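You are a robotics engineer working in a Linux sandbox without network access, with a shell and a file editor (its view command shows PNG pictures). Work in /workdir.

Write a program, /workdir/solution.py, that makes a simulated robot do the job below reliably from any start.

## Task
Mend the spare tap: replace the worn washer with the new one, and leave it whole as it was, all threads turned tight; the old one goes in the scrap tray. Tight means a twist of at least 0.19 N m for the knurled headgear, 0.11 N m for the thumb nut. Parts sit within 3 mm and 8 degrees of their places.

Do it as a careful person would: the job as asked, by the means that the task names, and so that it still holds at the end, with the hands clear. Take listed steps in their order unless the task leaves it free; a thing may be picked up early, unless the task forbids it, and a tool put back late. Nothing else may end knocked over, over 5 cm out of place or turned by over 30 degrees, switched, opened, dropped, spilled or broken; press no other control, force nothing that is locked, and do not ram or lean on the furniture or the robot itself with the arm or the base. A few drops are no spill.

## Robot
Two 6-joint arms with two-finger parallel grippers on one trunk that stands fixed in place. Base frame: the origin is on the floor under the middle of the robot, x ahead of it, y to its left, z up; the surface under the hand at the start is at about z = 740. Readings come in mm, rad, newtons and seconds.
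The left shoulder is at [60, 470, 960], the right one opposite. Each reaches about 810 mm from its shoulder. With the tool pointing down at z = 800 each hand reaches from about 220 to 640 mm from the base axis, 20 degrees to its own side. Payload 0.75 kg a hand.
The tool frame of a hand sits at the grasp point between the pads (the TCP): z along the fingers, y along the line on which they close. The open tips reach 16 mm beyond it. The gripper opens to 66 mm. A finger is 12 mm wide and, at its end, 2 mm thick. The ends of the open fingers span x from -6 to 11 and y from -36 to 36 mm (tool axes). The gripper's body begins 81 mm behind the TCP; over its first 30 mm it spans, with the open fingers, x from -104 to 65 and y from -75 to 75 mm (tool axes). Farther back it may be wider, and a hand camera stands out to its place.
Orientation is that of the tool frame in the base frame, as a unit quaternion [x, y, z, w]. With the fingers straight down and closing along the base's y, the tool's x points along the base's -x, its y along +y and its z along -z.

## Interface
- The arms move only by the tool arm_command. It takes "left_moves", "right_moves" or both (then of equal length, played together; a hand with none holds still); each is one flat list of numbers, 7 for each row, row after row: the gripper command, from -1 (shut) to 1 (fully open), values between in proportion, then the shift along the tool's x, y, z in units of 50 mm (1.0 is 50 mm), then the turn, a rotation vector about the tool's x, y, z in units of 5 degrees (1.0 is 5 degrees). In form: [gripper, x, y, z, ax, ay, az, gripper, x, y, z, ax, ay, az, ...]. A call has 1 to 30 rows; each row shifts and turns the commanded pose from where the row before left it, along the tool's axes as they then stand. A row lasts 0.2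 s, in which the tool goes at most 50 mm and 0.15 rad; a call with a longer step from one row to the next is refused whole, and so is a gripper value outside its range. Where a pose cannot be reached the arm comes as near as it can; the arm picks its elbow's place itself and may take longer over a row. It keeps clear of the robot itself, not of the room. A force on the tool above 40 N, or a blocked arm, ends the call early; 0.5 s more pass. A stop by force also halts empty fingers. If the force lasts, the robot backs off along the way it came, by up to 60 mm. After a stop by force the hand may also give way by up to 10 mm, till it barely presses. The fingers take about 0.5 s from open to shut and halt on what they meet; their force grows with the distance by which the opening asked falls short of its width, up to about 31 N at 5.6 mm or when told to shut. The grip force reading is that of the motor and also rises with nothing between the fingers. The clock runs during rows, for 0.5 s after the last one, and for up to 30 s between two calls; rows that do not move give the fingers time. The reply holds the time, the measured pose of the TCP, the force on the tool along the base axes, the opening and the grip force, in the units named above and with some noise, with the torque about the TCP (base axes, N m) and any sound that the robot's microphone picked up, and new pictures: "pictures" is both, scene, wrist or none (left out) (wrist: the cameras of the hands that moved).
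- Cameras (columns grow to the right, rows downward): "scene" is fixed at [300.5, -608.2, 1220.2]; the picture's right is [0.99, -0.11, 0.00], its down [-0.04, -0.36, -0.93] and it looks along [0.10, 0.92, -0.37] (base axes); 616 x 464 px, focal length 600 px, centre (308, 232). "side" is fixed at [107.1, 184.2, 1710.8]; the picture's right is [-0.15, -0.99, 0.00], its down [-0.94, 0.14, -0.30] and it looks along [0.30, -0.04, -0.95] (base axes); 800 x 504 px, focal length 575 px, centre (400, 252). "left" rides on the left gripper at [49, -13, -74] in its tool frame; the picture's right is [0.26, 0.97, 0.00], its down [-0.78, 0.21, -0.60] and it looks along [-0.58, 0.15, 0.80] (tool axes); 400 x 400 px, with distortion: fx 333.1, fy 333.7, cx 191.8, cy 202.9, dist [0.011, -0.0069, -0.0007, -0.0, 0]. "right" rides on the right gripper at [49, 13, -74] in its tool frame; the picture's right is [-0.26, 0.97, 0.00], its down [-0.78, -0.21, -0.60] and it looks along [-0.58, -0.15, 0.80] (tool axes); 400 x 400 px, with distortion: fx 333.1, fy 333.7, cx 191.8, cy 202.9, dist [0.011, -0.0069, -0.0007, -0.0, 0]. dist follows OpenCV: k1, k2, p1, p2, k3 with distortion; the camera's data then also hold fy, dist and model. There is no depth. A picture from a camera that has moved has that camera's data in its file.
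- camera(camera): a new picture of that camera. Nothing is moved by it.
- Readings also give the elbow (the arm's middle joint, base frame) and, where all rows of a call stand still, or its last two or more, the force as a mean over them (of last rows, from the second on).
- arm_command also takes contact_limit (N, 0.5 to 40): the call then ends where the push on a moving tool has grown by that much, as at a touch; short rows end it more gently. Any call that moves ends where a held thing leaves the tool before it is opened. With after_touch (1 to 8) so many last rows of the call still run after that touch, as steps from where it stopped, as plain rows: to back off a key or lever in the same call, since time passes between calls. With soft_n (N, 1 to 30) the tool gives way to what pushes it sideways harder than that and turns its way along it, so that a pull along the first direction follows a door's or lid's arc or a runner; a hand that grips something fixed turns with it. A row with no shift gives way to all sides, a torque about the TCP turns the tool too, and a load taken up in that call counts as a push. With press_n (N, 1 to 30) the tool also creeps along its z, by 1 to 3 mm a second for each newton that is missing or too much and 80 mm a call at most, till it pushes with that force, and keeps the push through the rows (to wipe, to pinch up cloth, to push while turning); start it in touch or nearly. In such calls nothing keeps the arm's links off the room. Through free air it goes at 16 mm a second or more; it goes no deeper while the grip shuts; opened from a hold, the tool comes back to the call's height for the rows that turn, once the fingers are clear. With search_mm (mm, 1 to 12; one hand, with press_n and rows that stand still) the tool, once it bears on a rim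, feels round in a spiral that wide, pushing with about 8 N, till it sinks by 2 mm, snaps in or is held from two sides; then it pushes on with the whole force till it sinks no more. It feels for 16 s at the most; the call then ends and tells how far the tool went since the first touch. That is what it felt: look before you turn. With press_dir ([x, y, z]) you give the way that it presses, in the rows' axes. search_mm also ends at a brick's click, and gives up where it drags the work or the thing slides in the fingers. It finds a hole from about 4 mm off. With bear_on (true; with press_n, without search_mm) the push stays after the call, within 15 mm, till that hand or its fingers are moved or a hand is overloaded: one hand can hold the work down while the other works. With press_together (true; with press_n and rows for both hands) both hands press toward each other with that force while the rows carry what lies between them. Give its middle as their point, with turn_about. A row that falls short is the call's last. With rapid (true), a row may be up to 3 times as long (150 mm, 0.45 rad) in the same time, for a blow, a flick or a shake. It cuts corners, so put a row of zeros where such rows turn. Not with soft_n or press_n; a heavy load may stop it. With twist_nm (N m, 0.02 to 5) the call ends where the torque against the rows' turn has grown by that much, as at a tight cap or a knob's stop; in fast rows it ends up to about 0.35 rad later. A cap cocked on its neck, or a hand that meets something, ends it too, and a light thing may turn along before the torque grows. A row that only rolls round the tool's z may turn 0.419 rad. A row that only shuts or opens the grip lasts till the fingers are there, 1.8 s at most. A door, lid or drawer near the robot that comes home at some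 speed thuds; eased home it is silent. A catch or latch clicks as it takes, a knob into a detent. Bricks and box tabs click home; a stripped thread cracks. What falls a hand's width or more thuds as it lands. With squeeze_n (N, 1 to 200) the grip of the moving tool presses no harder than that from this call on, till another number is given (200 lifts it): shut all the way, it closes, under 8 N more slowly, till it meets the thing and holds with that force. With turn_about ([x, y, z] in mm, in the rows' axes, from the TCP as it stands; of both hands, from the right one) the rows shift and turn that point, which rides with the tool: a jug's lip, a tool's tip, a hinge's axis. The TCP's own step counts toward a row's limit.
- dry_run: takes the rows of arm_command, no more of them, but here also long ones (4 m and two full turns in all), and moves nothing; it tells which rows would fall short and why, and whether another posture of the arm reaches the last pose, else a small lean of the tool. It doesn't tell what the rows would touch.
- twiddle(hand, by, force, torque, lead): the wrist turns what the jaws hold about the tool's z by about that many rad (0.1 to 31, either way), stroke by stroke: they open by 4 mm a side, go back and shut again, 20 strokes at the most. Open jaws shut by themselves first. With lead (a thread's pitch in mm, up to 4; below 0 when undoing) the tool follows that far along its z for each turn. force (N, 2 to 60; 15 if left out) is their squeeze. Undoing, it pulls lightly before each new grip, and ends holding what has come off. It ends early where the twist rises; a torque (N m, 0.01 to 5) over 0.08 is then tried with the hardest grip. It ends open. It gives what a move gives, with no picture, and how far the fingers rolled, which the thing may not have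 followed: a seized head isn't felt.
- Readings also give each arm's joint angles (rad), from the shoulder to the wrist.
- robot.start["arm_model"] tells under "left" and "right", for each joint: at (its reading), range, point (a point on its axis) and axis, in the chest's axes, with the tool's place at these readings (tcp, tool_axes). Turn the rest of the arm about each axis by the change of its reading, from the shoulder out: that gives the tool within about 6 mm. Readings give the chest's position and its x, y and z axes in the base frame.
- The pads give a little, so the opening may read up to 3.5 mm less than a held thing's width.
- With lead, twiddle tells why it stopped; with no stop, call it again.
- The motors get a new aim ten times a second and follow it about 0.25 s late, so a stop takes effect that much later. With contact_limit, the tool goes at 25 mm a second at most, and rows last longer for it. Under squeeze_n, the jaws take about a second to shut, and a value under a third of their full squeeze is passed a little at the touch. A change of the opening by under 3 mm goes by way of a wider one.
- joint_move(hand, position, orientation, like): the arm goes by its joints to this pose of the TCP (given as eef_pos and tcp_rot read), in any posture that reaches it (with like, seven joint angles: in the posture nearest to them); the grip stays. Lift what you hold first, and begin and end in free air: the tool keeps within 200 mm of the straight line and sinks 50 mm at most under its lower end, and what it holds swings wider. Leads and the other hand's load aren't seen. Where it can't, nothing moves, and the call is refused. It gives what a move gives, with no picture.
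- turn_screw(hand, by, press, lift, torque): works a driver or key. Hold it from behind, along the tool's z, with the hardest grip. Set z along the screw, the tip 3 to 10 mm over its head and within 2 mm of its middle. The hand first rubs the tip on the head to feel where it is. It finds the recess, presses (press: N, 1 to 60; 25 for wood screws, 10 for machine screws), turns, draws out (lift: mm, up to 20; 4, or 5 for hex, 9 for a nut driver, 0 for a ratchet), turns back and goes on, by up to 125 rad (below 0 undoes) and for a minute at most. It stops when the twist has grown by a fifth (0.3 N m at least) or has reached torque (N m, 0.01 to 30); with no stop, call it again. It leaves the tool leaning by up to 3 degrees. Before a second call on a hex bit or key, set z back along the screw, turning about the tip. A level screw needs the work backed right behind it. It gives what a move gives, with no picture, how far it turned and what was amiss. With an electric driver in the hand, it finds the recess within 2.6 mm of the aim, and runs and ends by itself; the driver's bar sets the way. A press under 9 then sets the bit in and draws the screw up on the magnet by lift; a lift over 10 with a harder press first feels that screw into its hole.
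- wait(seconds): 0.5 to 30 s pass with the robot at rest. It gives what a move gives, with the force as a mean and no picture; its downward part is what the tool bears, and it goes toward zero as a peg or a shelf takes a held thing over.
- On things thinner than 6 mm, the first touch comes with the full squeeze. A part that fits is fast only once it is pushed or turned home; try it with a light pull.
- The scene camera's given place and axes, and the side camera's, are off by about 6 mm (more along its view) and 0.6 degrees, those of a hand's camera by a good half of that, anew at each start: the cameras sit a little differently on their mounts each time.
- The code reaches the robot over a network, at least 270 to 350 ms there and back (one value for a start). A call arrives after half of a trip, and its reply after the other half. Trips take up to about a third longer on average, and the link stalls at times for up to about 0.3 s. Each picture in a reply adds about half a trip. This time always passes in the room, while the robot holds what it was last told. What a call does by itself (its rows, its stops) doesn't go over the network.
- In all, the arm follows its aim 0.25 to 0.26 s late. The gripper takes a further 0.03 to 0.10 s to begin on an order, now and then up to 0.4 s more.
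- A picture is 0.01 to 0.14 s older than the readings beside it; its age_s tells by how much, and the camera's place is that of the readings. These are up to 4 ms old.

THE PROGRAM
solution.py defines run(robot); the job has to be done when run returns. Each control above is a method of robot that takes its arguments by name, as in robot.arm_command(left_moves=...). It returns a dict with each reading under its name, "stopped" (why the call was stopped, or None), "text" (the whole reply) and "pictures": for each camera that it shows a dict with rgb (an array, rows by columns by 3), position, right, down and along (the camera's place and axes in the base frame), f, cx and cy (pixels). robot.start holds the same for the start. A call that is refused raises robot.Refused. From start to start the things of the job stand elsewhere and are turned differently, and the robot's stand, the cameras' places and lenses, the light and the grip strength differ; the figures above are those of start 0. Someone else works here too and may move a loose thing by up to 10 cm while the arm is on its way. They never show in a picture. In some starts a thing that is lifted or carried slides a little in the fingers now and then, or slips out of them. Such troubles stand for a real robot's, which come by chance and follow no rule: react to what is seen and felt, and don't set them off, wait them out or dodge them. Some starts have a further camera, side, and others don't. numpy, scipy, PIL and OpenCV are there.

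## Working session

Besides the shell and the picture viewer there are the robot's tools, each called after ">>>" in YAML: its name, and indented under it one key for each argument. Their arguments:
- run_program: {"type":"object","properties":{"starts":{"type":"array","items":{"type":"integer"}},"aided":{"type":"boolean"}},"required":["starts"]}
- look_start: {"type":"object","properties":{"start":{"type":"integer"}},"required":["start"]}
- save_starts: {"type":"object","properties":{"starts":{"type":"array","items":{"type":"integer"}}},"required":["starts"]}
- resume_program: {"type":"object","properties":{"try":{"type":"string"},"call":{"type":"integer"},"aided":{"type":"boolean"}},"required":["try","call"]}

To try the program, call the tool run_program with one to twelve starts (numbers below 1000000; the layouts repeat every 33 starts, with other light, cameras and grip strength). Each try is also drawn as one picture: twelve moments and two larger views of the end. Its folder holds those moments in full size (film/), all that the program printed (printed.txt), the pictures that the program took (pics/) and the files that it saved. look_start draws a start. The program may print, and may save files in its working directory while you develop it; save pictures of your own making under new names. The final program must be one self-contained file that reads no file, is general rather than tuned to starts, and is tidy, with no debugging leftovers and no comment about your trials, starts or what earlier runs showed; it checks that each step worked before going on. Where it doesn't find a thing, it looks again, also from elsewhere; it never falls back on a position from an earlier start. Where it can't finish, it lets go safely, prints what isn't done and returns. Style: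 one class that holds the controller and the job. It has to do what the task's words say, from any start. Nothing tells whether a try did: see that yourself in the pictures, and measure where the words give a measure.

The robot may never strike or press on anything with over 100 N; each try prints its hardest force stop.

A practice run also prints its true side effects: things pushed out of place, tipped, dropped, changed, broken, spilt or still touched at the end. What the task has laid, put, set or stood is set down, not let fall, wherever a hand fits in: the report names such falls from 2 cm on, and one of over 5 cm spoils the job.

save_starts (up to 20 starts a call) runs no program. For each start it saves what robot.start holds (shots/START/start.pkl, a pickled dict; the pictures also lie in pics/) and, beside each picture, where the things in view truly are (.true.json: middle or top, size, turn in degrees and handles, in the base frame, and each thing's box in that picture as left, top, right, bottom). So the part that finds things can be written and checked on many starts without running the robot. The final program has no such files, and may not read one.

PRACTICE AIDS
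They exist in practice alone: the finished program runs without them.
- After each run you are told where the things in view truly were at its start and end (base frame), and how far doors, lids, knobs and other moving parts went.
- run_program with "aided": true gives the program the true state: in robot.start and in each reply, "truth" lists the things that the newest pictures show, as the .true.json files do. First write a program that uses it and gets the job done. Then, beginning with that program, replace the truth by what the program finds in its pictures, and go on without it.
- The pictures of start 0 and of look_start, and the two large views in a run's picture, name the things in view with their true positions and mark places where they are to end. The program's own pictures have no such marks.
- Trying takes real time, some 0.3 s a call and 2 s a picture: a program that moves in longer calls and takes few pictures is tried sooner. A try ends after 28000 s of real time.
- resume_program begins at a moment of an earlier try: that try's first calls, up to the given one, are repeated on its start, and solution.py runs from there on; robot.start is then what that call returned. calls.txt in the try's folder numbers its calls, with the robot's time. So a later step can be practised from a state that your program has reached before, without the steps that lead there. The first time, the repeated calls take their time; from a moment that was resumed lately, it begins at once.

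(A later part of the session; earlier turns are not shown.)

View /workdir/runs/069_start116/film.png

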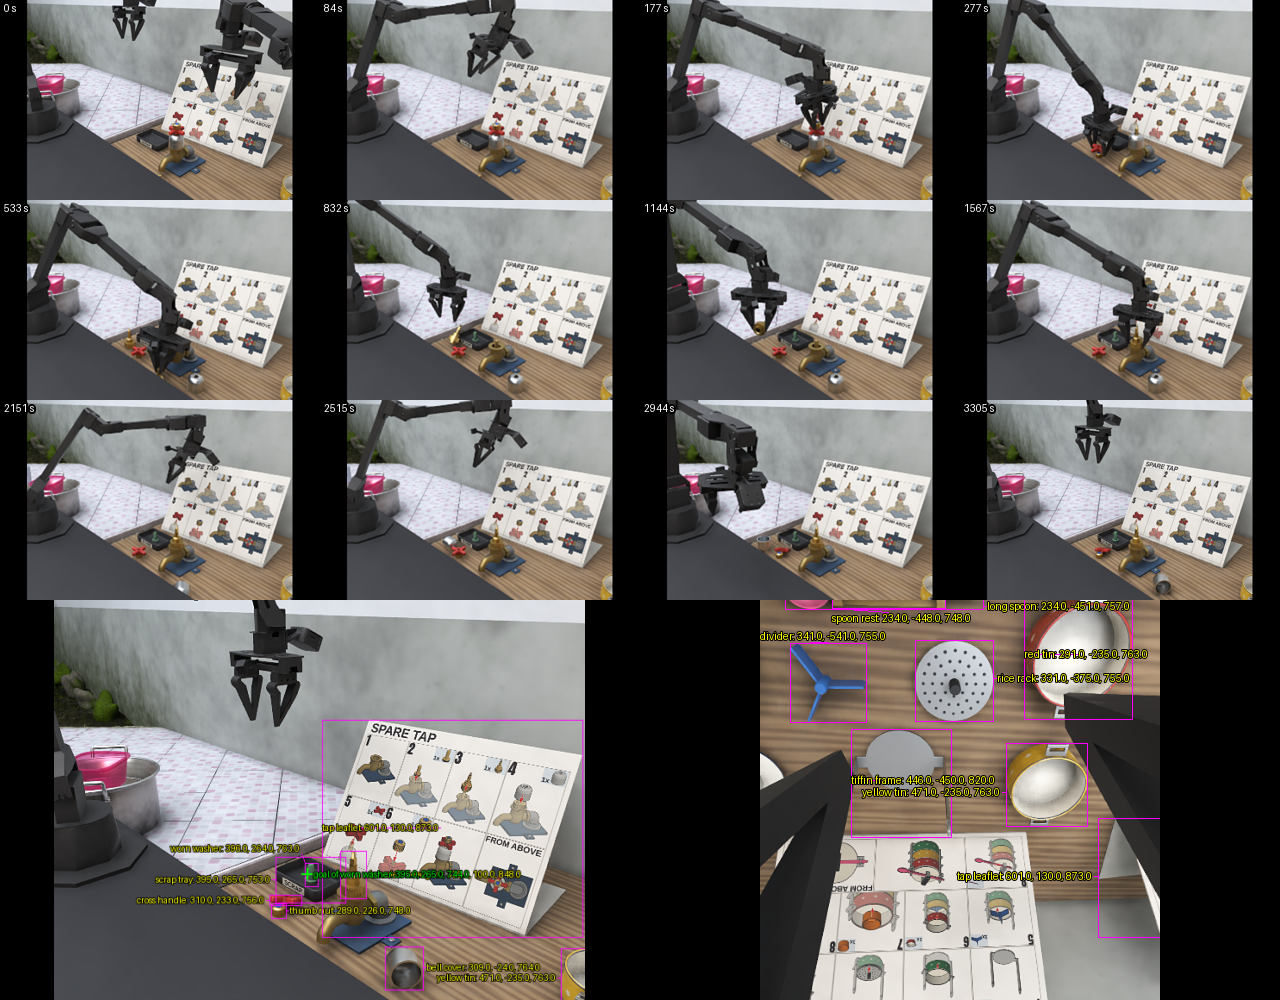

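View /workdir/runs/069_start113/film.png

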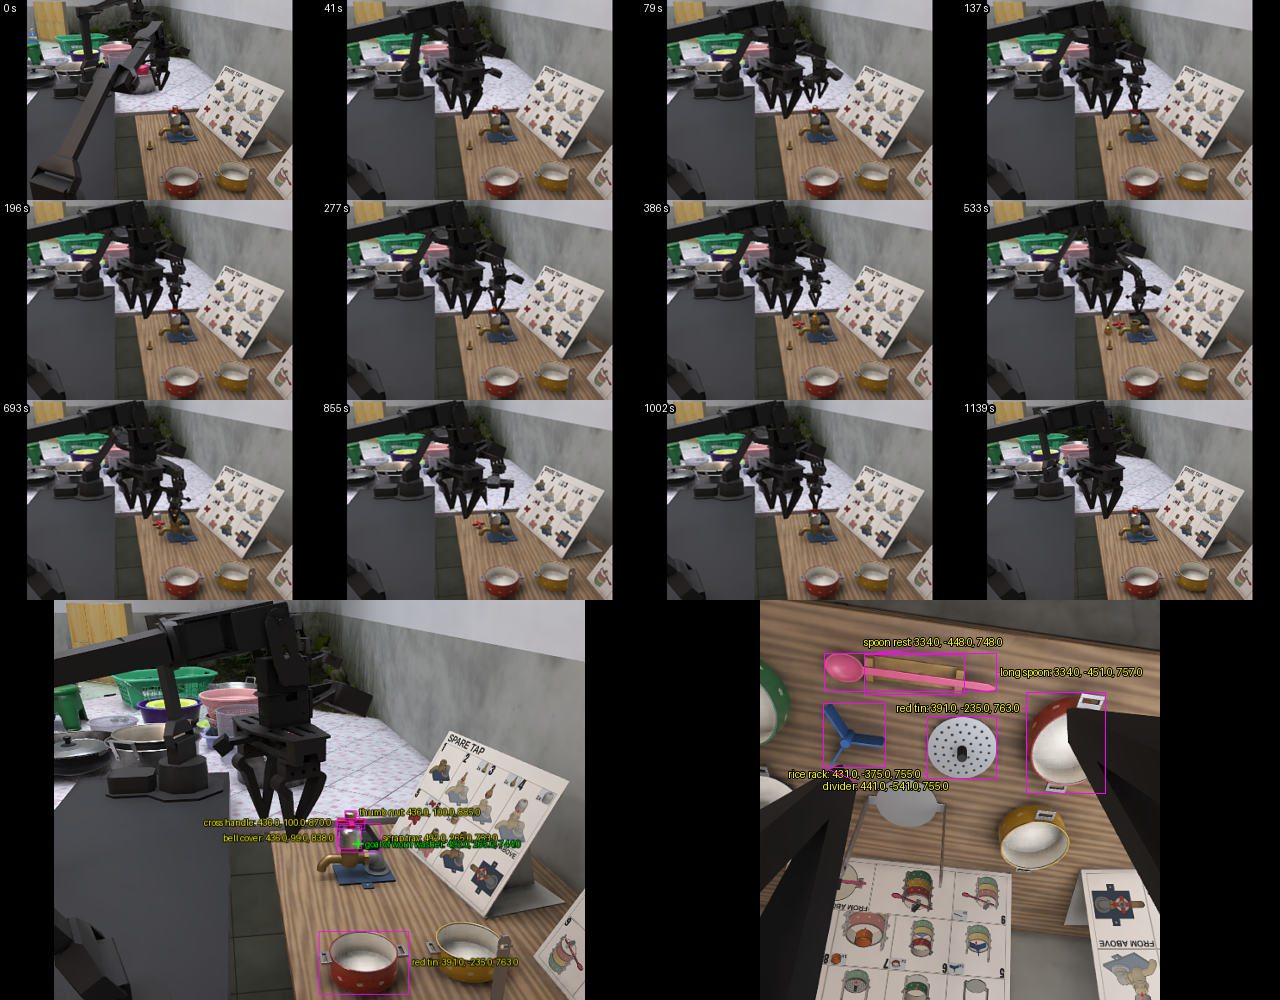

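```bash
cd /workdir && cat tmp/pics.py && ls runs/069_start116/pics | wc -l && head -c 600 runs/069_start116/calls.txt && grep -n camera runs/069_start116/calls.txt | awk '{print $1,$2,$3}' | tr '\n' ';' | cut -c1-3500
```

```text
import sys,cv2,numpy as np
cols=int(sys.argv[1]); k=float(sys.argv[2]); ims=[]
for a in sys.argv[3:]:
    run,ks=a.split(':')
    for n in ks.split(','):
        im=cv2.imread(f'/workdir/runs/{run}/pics/{int(n):03d}_left.png'); im=cv2.resize(im,None,fx=k,fy=k,interpolation=cv2.INTER_AREA if k<1 else cv2.INTER_CUBIC)
        cv2.putText(im,f'{run[-7:]} {n}',(3,14),0,0.5,(255,255,255),1); ims.append(im)
while len(ims)%cols: ims.append(ims[0]*0)
cv2.imwrite('/workdir/tmp/a.png',np.vstack([np.hstack(ims[i:i+cols]) for i in range(0,len(ims),cols)]))
646
1 6.7 s arm_command
2 7.9 s arm_command
3 8.2 s camera
4 12.8 s arm_command
5 13.0 s camera
6 15.4 s arm_command
7 15.7 s camera
8 18.1 s arm_command
9 18.4 s camera
10 21.0 s arm_command
11 21.3 s camera
12 23.7 s arm_command
13 24.0 s camera
14 31.9 s arm_command
15 32.2 s camera
16 35.0 s arm_command
17 35.2 s camera
18 38.2 s arm_command
19 38.5 s camera
20 41.5 s arm_command
21 41.7 s camera
22 46.0 s arm_command
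23 46.3 s camera
24 52.9 s arm_command
25 53.2 s camera
26 58.0 s arm_command
27 58.2 s camera
28 62.3 s arm_command
29 62.6 s camera
30 68.2 s arm_command
31 68.5 s camera
32 743:3 8.2 s;5:5 13.0 s;7:7 15.7 s;9:9 18.4 s;11:11 21.3 s;13:13 24.0 s;15:15 32.2 s;17:17 35.2 s;19:19 38.5 s;21:21 41.7 s;23:23 46.3 s;25:25 53.2 s;27:27 58.2 s;29:29 62.6 s;31:31 68.5 s;33:33 74.5 s;35:35 84.1 s;37:37 86.9 s;39:39 90.0 s;41:41 95.1 s;89:89 211.9 s;102:102 242.4 s;115:115 269.1 s;126:126 294.5 s;142:142 331.7 s;154:154 357.6 s;189:189 440.3 s;201:201 466.3 s;211:211 486.2 s;222:222 508.1 s;226:226 517.2 s;231:231 525.1 s;235:235 530.5 s;237:237 533.0 s;241:241 542.5 s;260:260 577.6 s;264:264 586.6 s;267:267 595.7 s;269:269 598.4 s;271:271 601.5 s;273:273 604.1 s;275:275 608.0 s;278:278 616.3 s;280:280 622.3 s;282:282 627.4 s;284:284 633.3 s;287:287 641.7 s;294:294 658.3 s;299:299 672.1 s;303:303 680.6 s;308:308 689.8 s;312:312 695.3 s;314:314 697.8 s;315:315 698.3 s;319:319 715.7 s;328:328 758.7 s;334:334 794.6 s;351:351 835.8 s;355:355 843.5 s;360:360 856.6 s;364:364 867.0 s;368:368 875.4 s;373:373 884.2 s;378:378 893.0 s;381:381 896.7 s;383:383 899.3 s;387:387 910.3 s;473:473 1059.9 s;477:477 1073.9 s;491:491 1104.2 s;495:495 1115.5 s;499:499 1122.2 s;502:502 1126.0 s;504:504 1128.5 s;505:505 1129.3 s;508:508 1144.1 s;522:522 1175.3 s;526:526 1186.5 s;528:528 1189.6 s;530:530 1193.1 s;532:532 1196.0 s;534:534 1200.3 s;538:538 1212.1 s;543:543 1224.7 s;548:548 1233.2 s;550:550 1235.2 s;552:552 1237.7 s;553:553 1238.3 s;556:556 1251.1 s;569:569 1278.6 s;573:573 1287.0 s;578:578 1295.4 s;582:582 1300.9 s;584:584 1303.4 s;585:585 1304.0 s;588:588 1318.8 s;604:604 1351.0 s;608:608 1360.4 s;612:612 1367.3 s;617:617 1374.7 s;619:619 1377.2 s;620:620 1377.8 s;623:623 1389.8 s;636:636 1421.8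 s;642:642 1432.8 s;647:647 1440.1 s;649:649 1442.7 s;652:652 1451.3 s;709:709 1581.8 s;713:713 1589.8 s;717:717 1595.8 s;722:722 1603.7 s;724:724 1606.2 s;729:729 1616.8 s;732:732 1623.4 s;735:735 1635.7 s;739:739 1646.8 s;743:743 1657.4 s;747:747 1671.4 s;752:752 1686.5 s;755:755 1697.3 s;757:757 1703.1 s;759:759 1709.8 s;761:761 1715.9 s;763:763 1723.0 s;774:774 1755.2 s;776:776 1761.3 s;778:778 1767.8 s;780:780 1774.0 s;782:782 1781.2 s;785:785 1793.3 s;787:787 1801.5 s;789:789 1808.5 s;791:791 1817.2 s;794:794 1827.8 s;796:796 1833.2 s;798:798 1839.5 s;800:800 1844.7 s;802:802 1850.4 s;806:806 1866.1 s;810:810 1881.0 s;812:812 1887.1 s;814:814 1893.9 s;816:816 1900.0 s;818:818 1906.6 s;821:821 1918.4 s;823:823 1927.0 s;825:825 1934.3 s;827:827 1943.2 s;830:830 1953.9 s;832:832 1959.3 s;834:834 1965.8 s;836:836 1971.4 s;838:838 1977.1 s;840:840 1986.1 s;842:842 1992.0 s;844:844 1998.6 s;846:846 2003.5 s;848:848 2009.3 s;852:852 2027.4 s;856:856 2041.8 s;858:858 2047.8 s;860:860 2054.3 s;862:862 2060.2 s;864:864 2067.3 s;867:867 2079.1 s;869:869 2087.3 s;871:871 2094.2 s;873:873 2103.0 s;876:876 2113.7 s;878:878 2119.1 s;880:880 2125.7 s;882:882 2130.9 s;884:884 2136.5 s;886:886 2145.1 s;888:888 2151.2 s;890:890 2158.1 s;892:892 2163.2 s;894:894 2170.3 s;912:912 2215.0 s;914:914 2221.2 s;916:916 2227.9 s;918:918 2233.9 s;920:920 2240.6 s;923:923 2251.8 s;925:925 2259.8 s;927:927 2267.1 s;930:930 2277.6 s;933:933 2288.2 s;935:935 2293.9 s;937:937 2299.9 s;939:939 2305.1 s;941:941 2310.6 s;943:943 2319.3 s;945:945 2325.2 s;947:947 2332.0 s;949:949 2336.8 s;951:951 2343.5 s;954:954 2354.9 s;958:958 2367.9 s;962:962 2378.8 s;967:967 2388.9 s;973:973 2399.1 s;975:975 2401.7 s;976:976 2402.2 s;979:979 2420.2 s;995:995 2458.4 s;1000:1000 2474.6 s;1005:1005 2495.0 s;1009:1009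 2508.7 s;1011:1011 2515.0 s;1013:1013 2522.0 s;1015:1015 2528.2 s;1017:
```

```bash
cd /workdir/tmp && ls ../runs/069_start116/pics | head -5; grep camera ../runs/069_start116/calls.txt | awk '{print NR":"$1}' | tr '\n' ' ' | cut -c1-2600; echo; grep camera ../runs/069_start113/calls.txt | awk '{print NR":"$1}' | tr '\n' ' '; python pics.py 6 0.8 069_start113:30,31,32 069_start116:27,28,36,37,38,39,40,41,42,46,47,48,49,50,51,52,53,54,55,56,57,58,59,60,61,62,63
```

```text
000_left.json
000_left.png
000_right.json
000_right.png
000_scene.json
1:3 2:5 3:7 4:9 5:11 6:13 7:15 8:17 9:19 10:21 11:23 12:25 13:27 14:29 15:31 16:33 17:35 18:37 19:39 20:41 21:89 22:102 23:115 24:126 25:142 26:154 27:189 28:201 29:211 30:222 31:226 32:231 33:235 34:237 35:241 36:260 37:264 38:267 39:269 40:271 41:273 42:275 43:278 44:280 45:282 46:284 47:287 48:294 49:299 50:303 51:308 52:312 53:314 54:315 55:319 56:328 57:334 58:351 59:355 60:360 61:364 62:368 63:373 64:378 65:381 66:383 67:387 68:473 69:477 70:491 71:495 72:499 73:502 74:504 75:505 76:508 77:522 78:526 79:528 80:530 81:532 82:534 83:538 84:543 85:548 86:550 87:552 88:553 89:556 90:569 91:573 92:578 93:582 94:584 95:585 96:588 97:604 98:608 99:612 100:617 101:619 102:620 103:623 104:636 105:642 106:647 107:649 108:652 109:709 110:713 111:717 112:722 113:724 114:729 115:732 116:735 117:739 118:743 119:747 120:752 121:755 122:757 123:759 124:761 125:763 126:774 127:776 128:778 129:780 130:782 131:785 132:787 133:789 134:791 135:794 136:796 137:798 138:800 139:802 140:806 141:810 142:812 143:814 144:816 145:818 146:821 147:823 148:825 149:827 150:830 151:832 152:834 153:836 154:838 155:840 156:842 157:844 158:846 159:848 160:852 161:856 162:858 163:860 164:862 165:864 166:867 167:869 168:871 169:873 170:876 171:878 172:880 173:882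 174:884 175:886 176:888 177:890 178:892 179:894 180:912 181:914 182:916 183:918 184:920 185:923 186:925 187:927 188:930 189:933 190:935 191:937 192:939 193:941 194:943 195:945 196:947 197:949 198:951 199:954 200:958 201:962 202:967 203:973 204:975 205:976 206:979 207:995 208:1000 209:1005 210:1009 211:1011 212:1013 213:1015 214:1017 215:1020 216:1022 217:1024 218:1026 219:1029 220:1031 221:1033 222:1035 223:1037 224:1039 225:1041 226:1043 227:1045 228:1047 229:1050 230:1055 231:1066 232:1070 233:1072 234:1074 235:1076 236:1078 237:1081 238:1083 239:1085 240:1087 241:1090 242:1092 243:1094 244:1096 245:1098 246:1100 247:1102 248:1104 249:1106 250:1108 251:1112 252:1116 253:1118 254:1120 255:1122 256:1124 257:1127 258:1129 259:1131 260:1133 261:1136 262:1138 263:1140 264:1142 265:1144 266:1146 267:1148 268:1150 269:1152 270:1154 271:1158 272:1163 273:1166 274:1168 275:1169 276:1172 277:1185 278:1189 279:1193 280:1195 281:1199 282:1202 283:1204 284:1205 285:1209 286:1213 287:1215 288:1217 289:1219 290:1220 291:1223 292:1224 293:1226 294:1228 295:1230 296:1232 297:1234 298:1236 299:1238 300:1240 301:1242 302:1244 303:1246 304:1248 305:1250 306:1252 307:1254 308:1256 309:1258 310:1260 311:1262 312:1264 313:1266 314:1268 315:1270 316:1272 317:1274 318:1276 319:1278 

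1:3 2:5 3:7 4:9 5:11 6:13 7:15 8:17 9:19 10:21 11:23 12:25 13:27 14:29 15:31 16:33 17:35 18:100 19:113 20:125 21:137 22:150 23:163 24:202 25:213 26:227 27:239 28:243 29:248 30:251 31:253 32:257 33:279 34:283 35:287 36:293 37:295 38:298 39:355 40:359 41:364 42:368 43:370 44:374 45:393 46:396 47:400 48:404 49:409 50:413 51:418 52:420 53:424 54:442 55:446 56:450 57:456 58:458 59:461 60:528 [ WARN:0@0.018] global loadsave.cpp:275 findDecoder imread_('/workdir/runs/069_start113/pics/031_left.png'): can't open/read file: check file path/integrity
Traceback (most recent call last):
  File "/workdir/tmp/pics.py", line 6, in <module>
    im=cv2.imread(f'/workdir/runs/{run}/pics/{int(n):03d}_left.png'); im=cv2.resize(im,None,fx=k,fy=k,interpolation=cv2.INTER_AREA if k<1 else cv2.INTER_CUBIC)
                                                                         ~~~~~~~~~~^^^^^^^^^^^^^^^^^^^^^^^^^^^^^^^^^^^^^^^^^^^^^^^^^^^^^^^^^^^^^^^^^^^^^^^^^^^^
cv2.error: OpenCV(4.12.0) /io/opencv/modules/imgproc/src/resize.cpp:4208: error: (-215:Assertion failed) !ssize.empty() in function 'resize'
```

View /workdir/tmp/a.png

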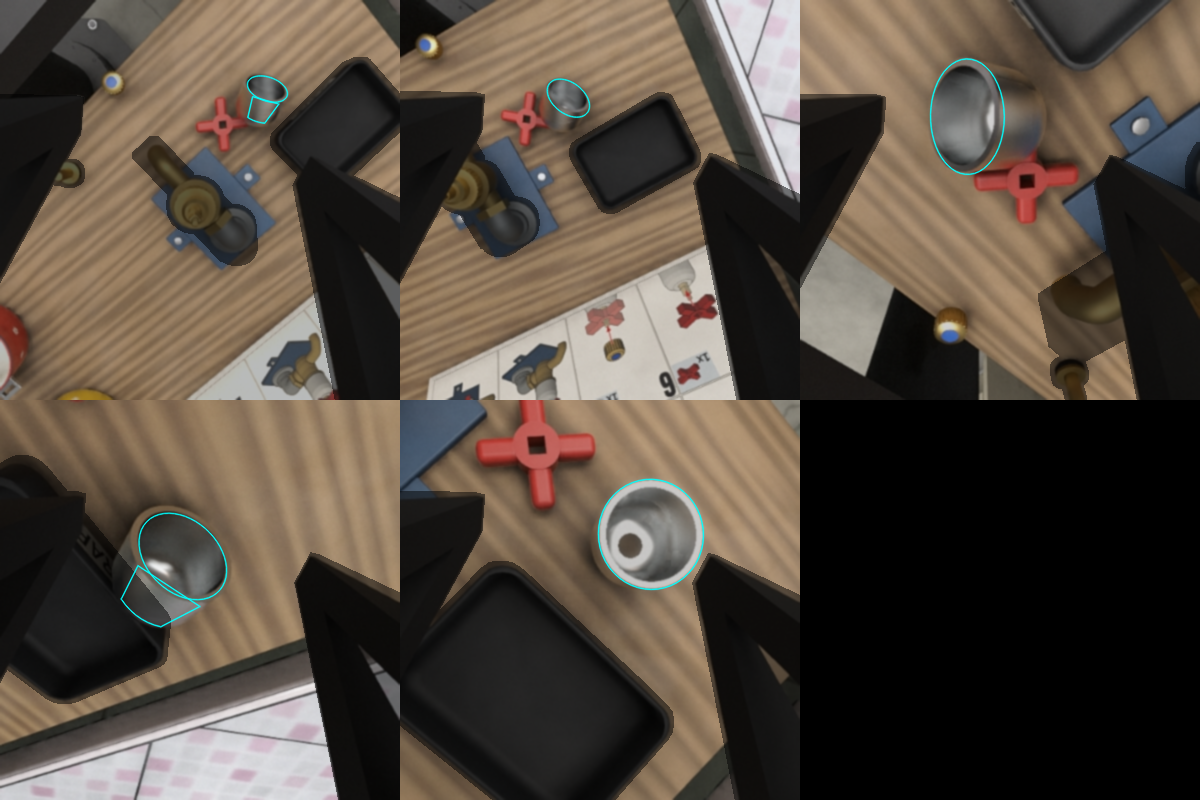

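```bash
cd /workdir/tmp && ls ../runs/069_start113/pics/*_left.png | xargs -n1 basename | tr '\n' ' ' | cut -c1-700; cat > pics.py <<'E'
import sys,cv2,glob,numpy as np
cols=int(sys.argv[1]); k=float(sys.argv[2]); ims=[]
for a in sys.argv[3:]:
    run,ks=a.split(':'); fs=sorted(glob.glob(f'/workdir/runs/{run}/pics/*_left.png'),key=lambda f:int(f.split('/')[-1].split('_')[0]))
    for n in ks.split(','):
        im=cv2.imread(fs[int(n)]); im=cv2.resize(im,None,fx=k,fy=k,interpolation=cv2.INTER_AREA if k<1 else cv2.INTER_CUBIC)
        cv2.putText(im,f'{run[-3:]} #{n}',(3,14),0,0.5,(255,255,255),1); ims.append(im)
while len(ims)%cols: ims.append(ims[0]*0)
cv2.imwrite('/workdir/tmp/a.png',np.vstack([np.hstack(ims[i:i+cols]) for i in range(0,len(ims),cols)]))
E
python pics.py 6 0.8 069_start113:27,28,29 069_start116:27,28,36,37,38,39,40,41,42,46,47,48,49,50,51,52,53,54,55,56,57,58,59,60,61,62,63
```

```text
000_left.png 004_left.png 007_left.png 009_left.png 012_left.png 014_left.png 017_left.png 020_left.png 022_left.png 025_left.png 027_left.png 030_left.png 033_left.png 036_left.png 039_left.png 042_left.png 045_left.png 048_left.png 129_left.png 144_left.png 158_left.png 171_left.png 186_left.png 200_left.png 243_left.png 255_left.png 270_left.png 283_left.png 287_left.png 293_left.png 296_left.png 298_left.png 302_left.png 325_left.png 330_left.png 334_left.png 340_left.png 342_left.png 345_left.png 406_left.png 410_left.png 415_left.png 419_left.png 421_left.png 426_left.png 445_left.png 448_left.png 453_left.png 457_left.png 462_left.png 466_left.png 471_left.png 473_left.png 478_left.pn
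```

View /workdir/tmp/a.png

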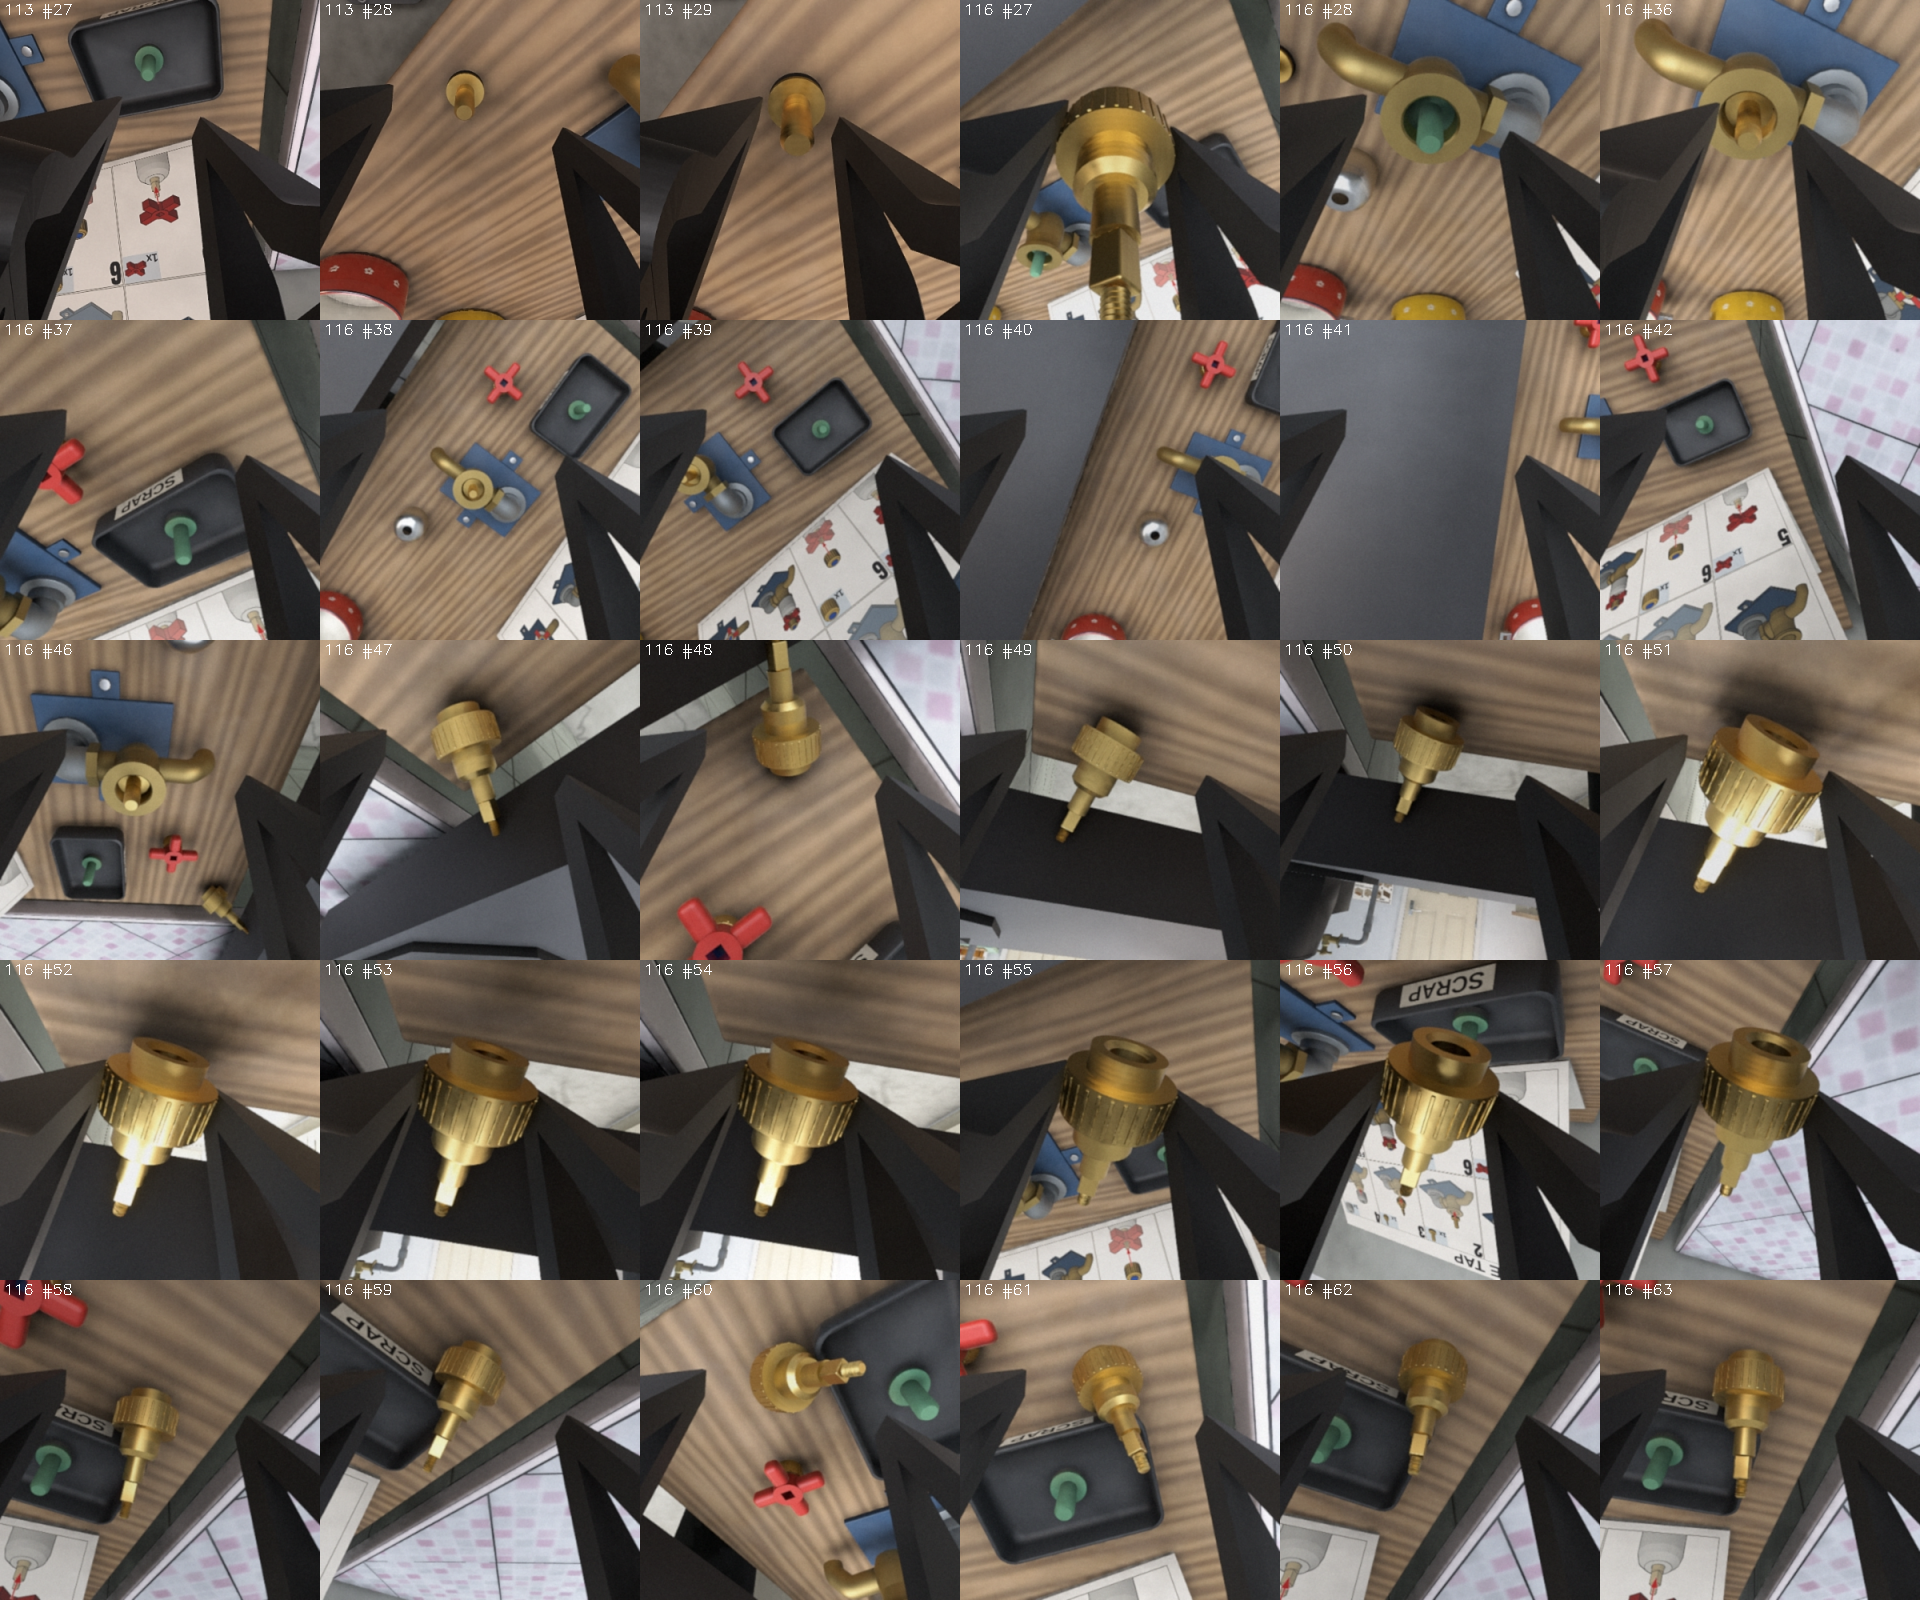

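```bash
cd /workdir/tmp && python pics.py 8 0.6 069_start116:110,111,112,113,114,115,116,117,119,120,121,122,125,200,201,202,203,204,205,206,207,208,209,210,229,230,231,232,251,252,271,272,273,274,276,277,278,279,280,281,282,283,284,285,286,287,288,289,291,293,295,297,300,305,310,319; sed -n '1270,1281p' ../runs/069_start116/calls.txt
```

```text
1270 3277.3 s camera
1271 3279.4 s arm_command
1272 3282.4 s camera
1273 3284.5 s arm_command
1274 3284.8 s camera
1275 3286.9 s arm_command
1276 3289.9 s camera
1277 3292.0 s arm_command
1278 3292.3 s camera
1279 3294.5 s arm_command
1280 3298.5 s arm_command
1281 3304.7 s arm_command
```

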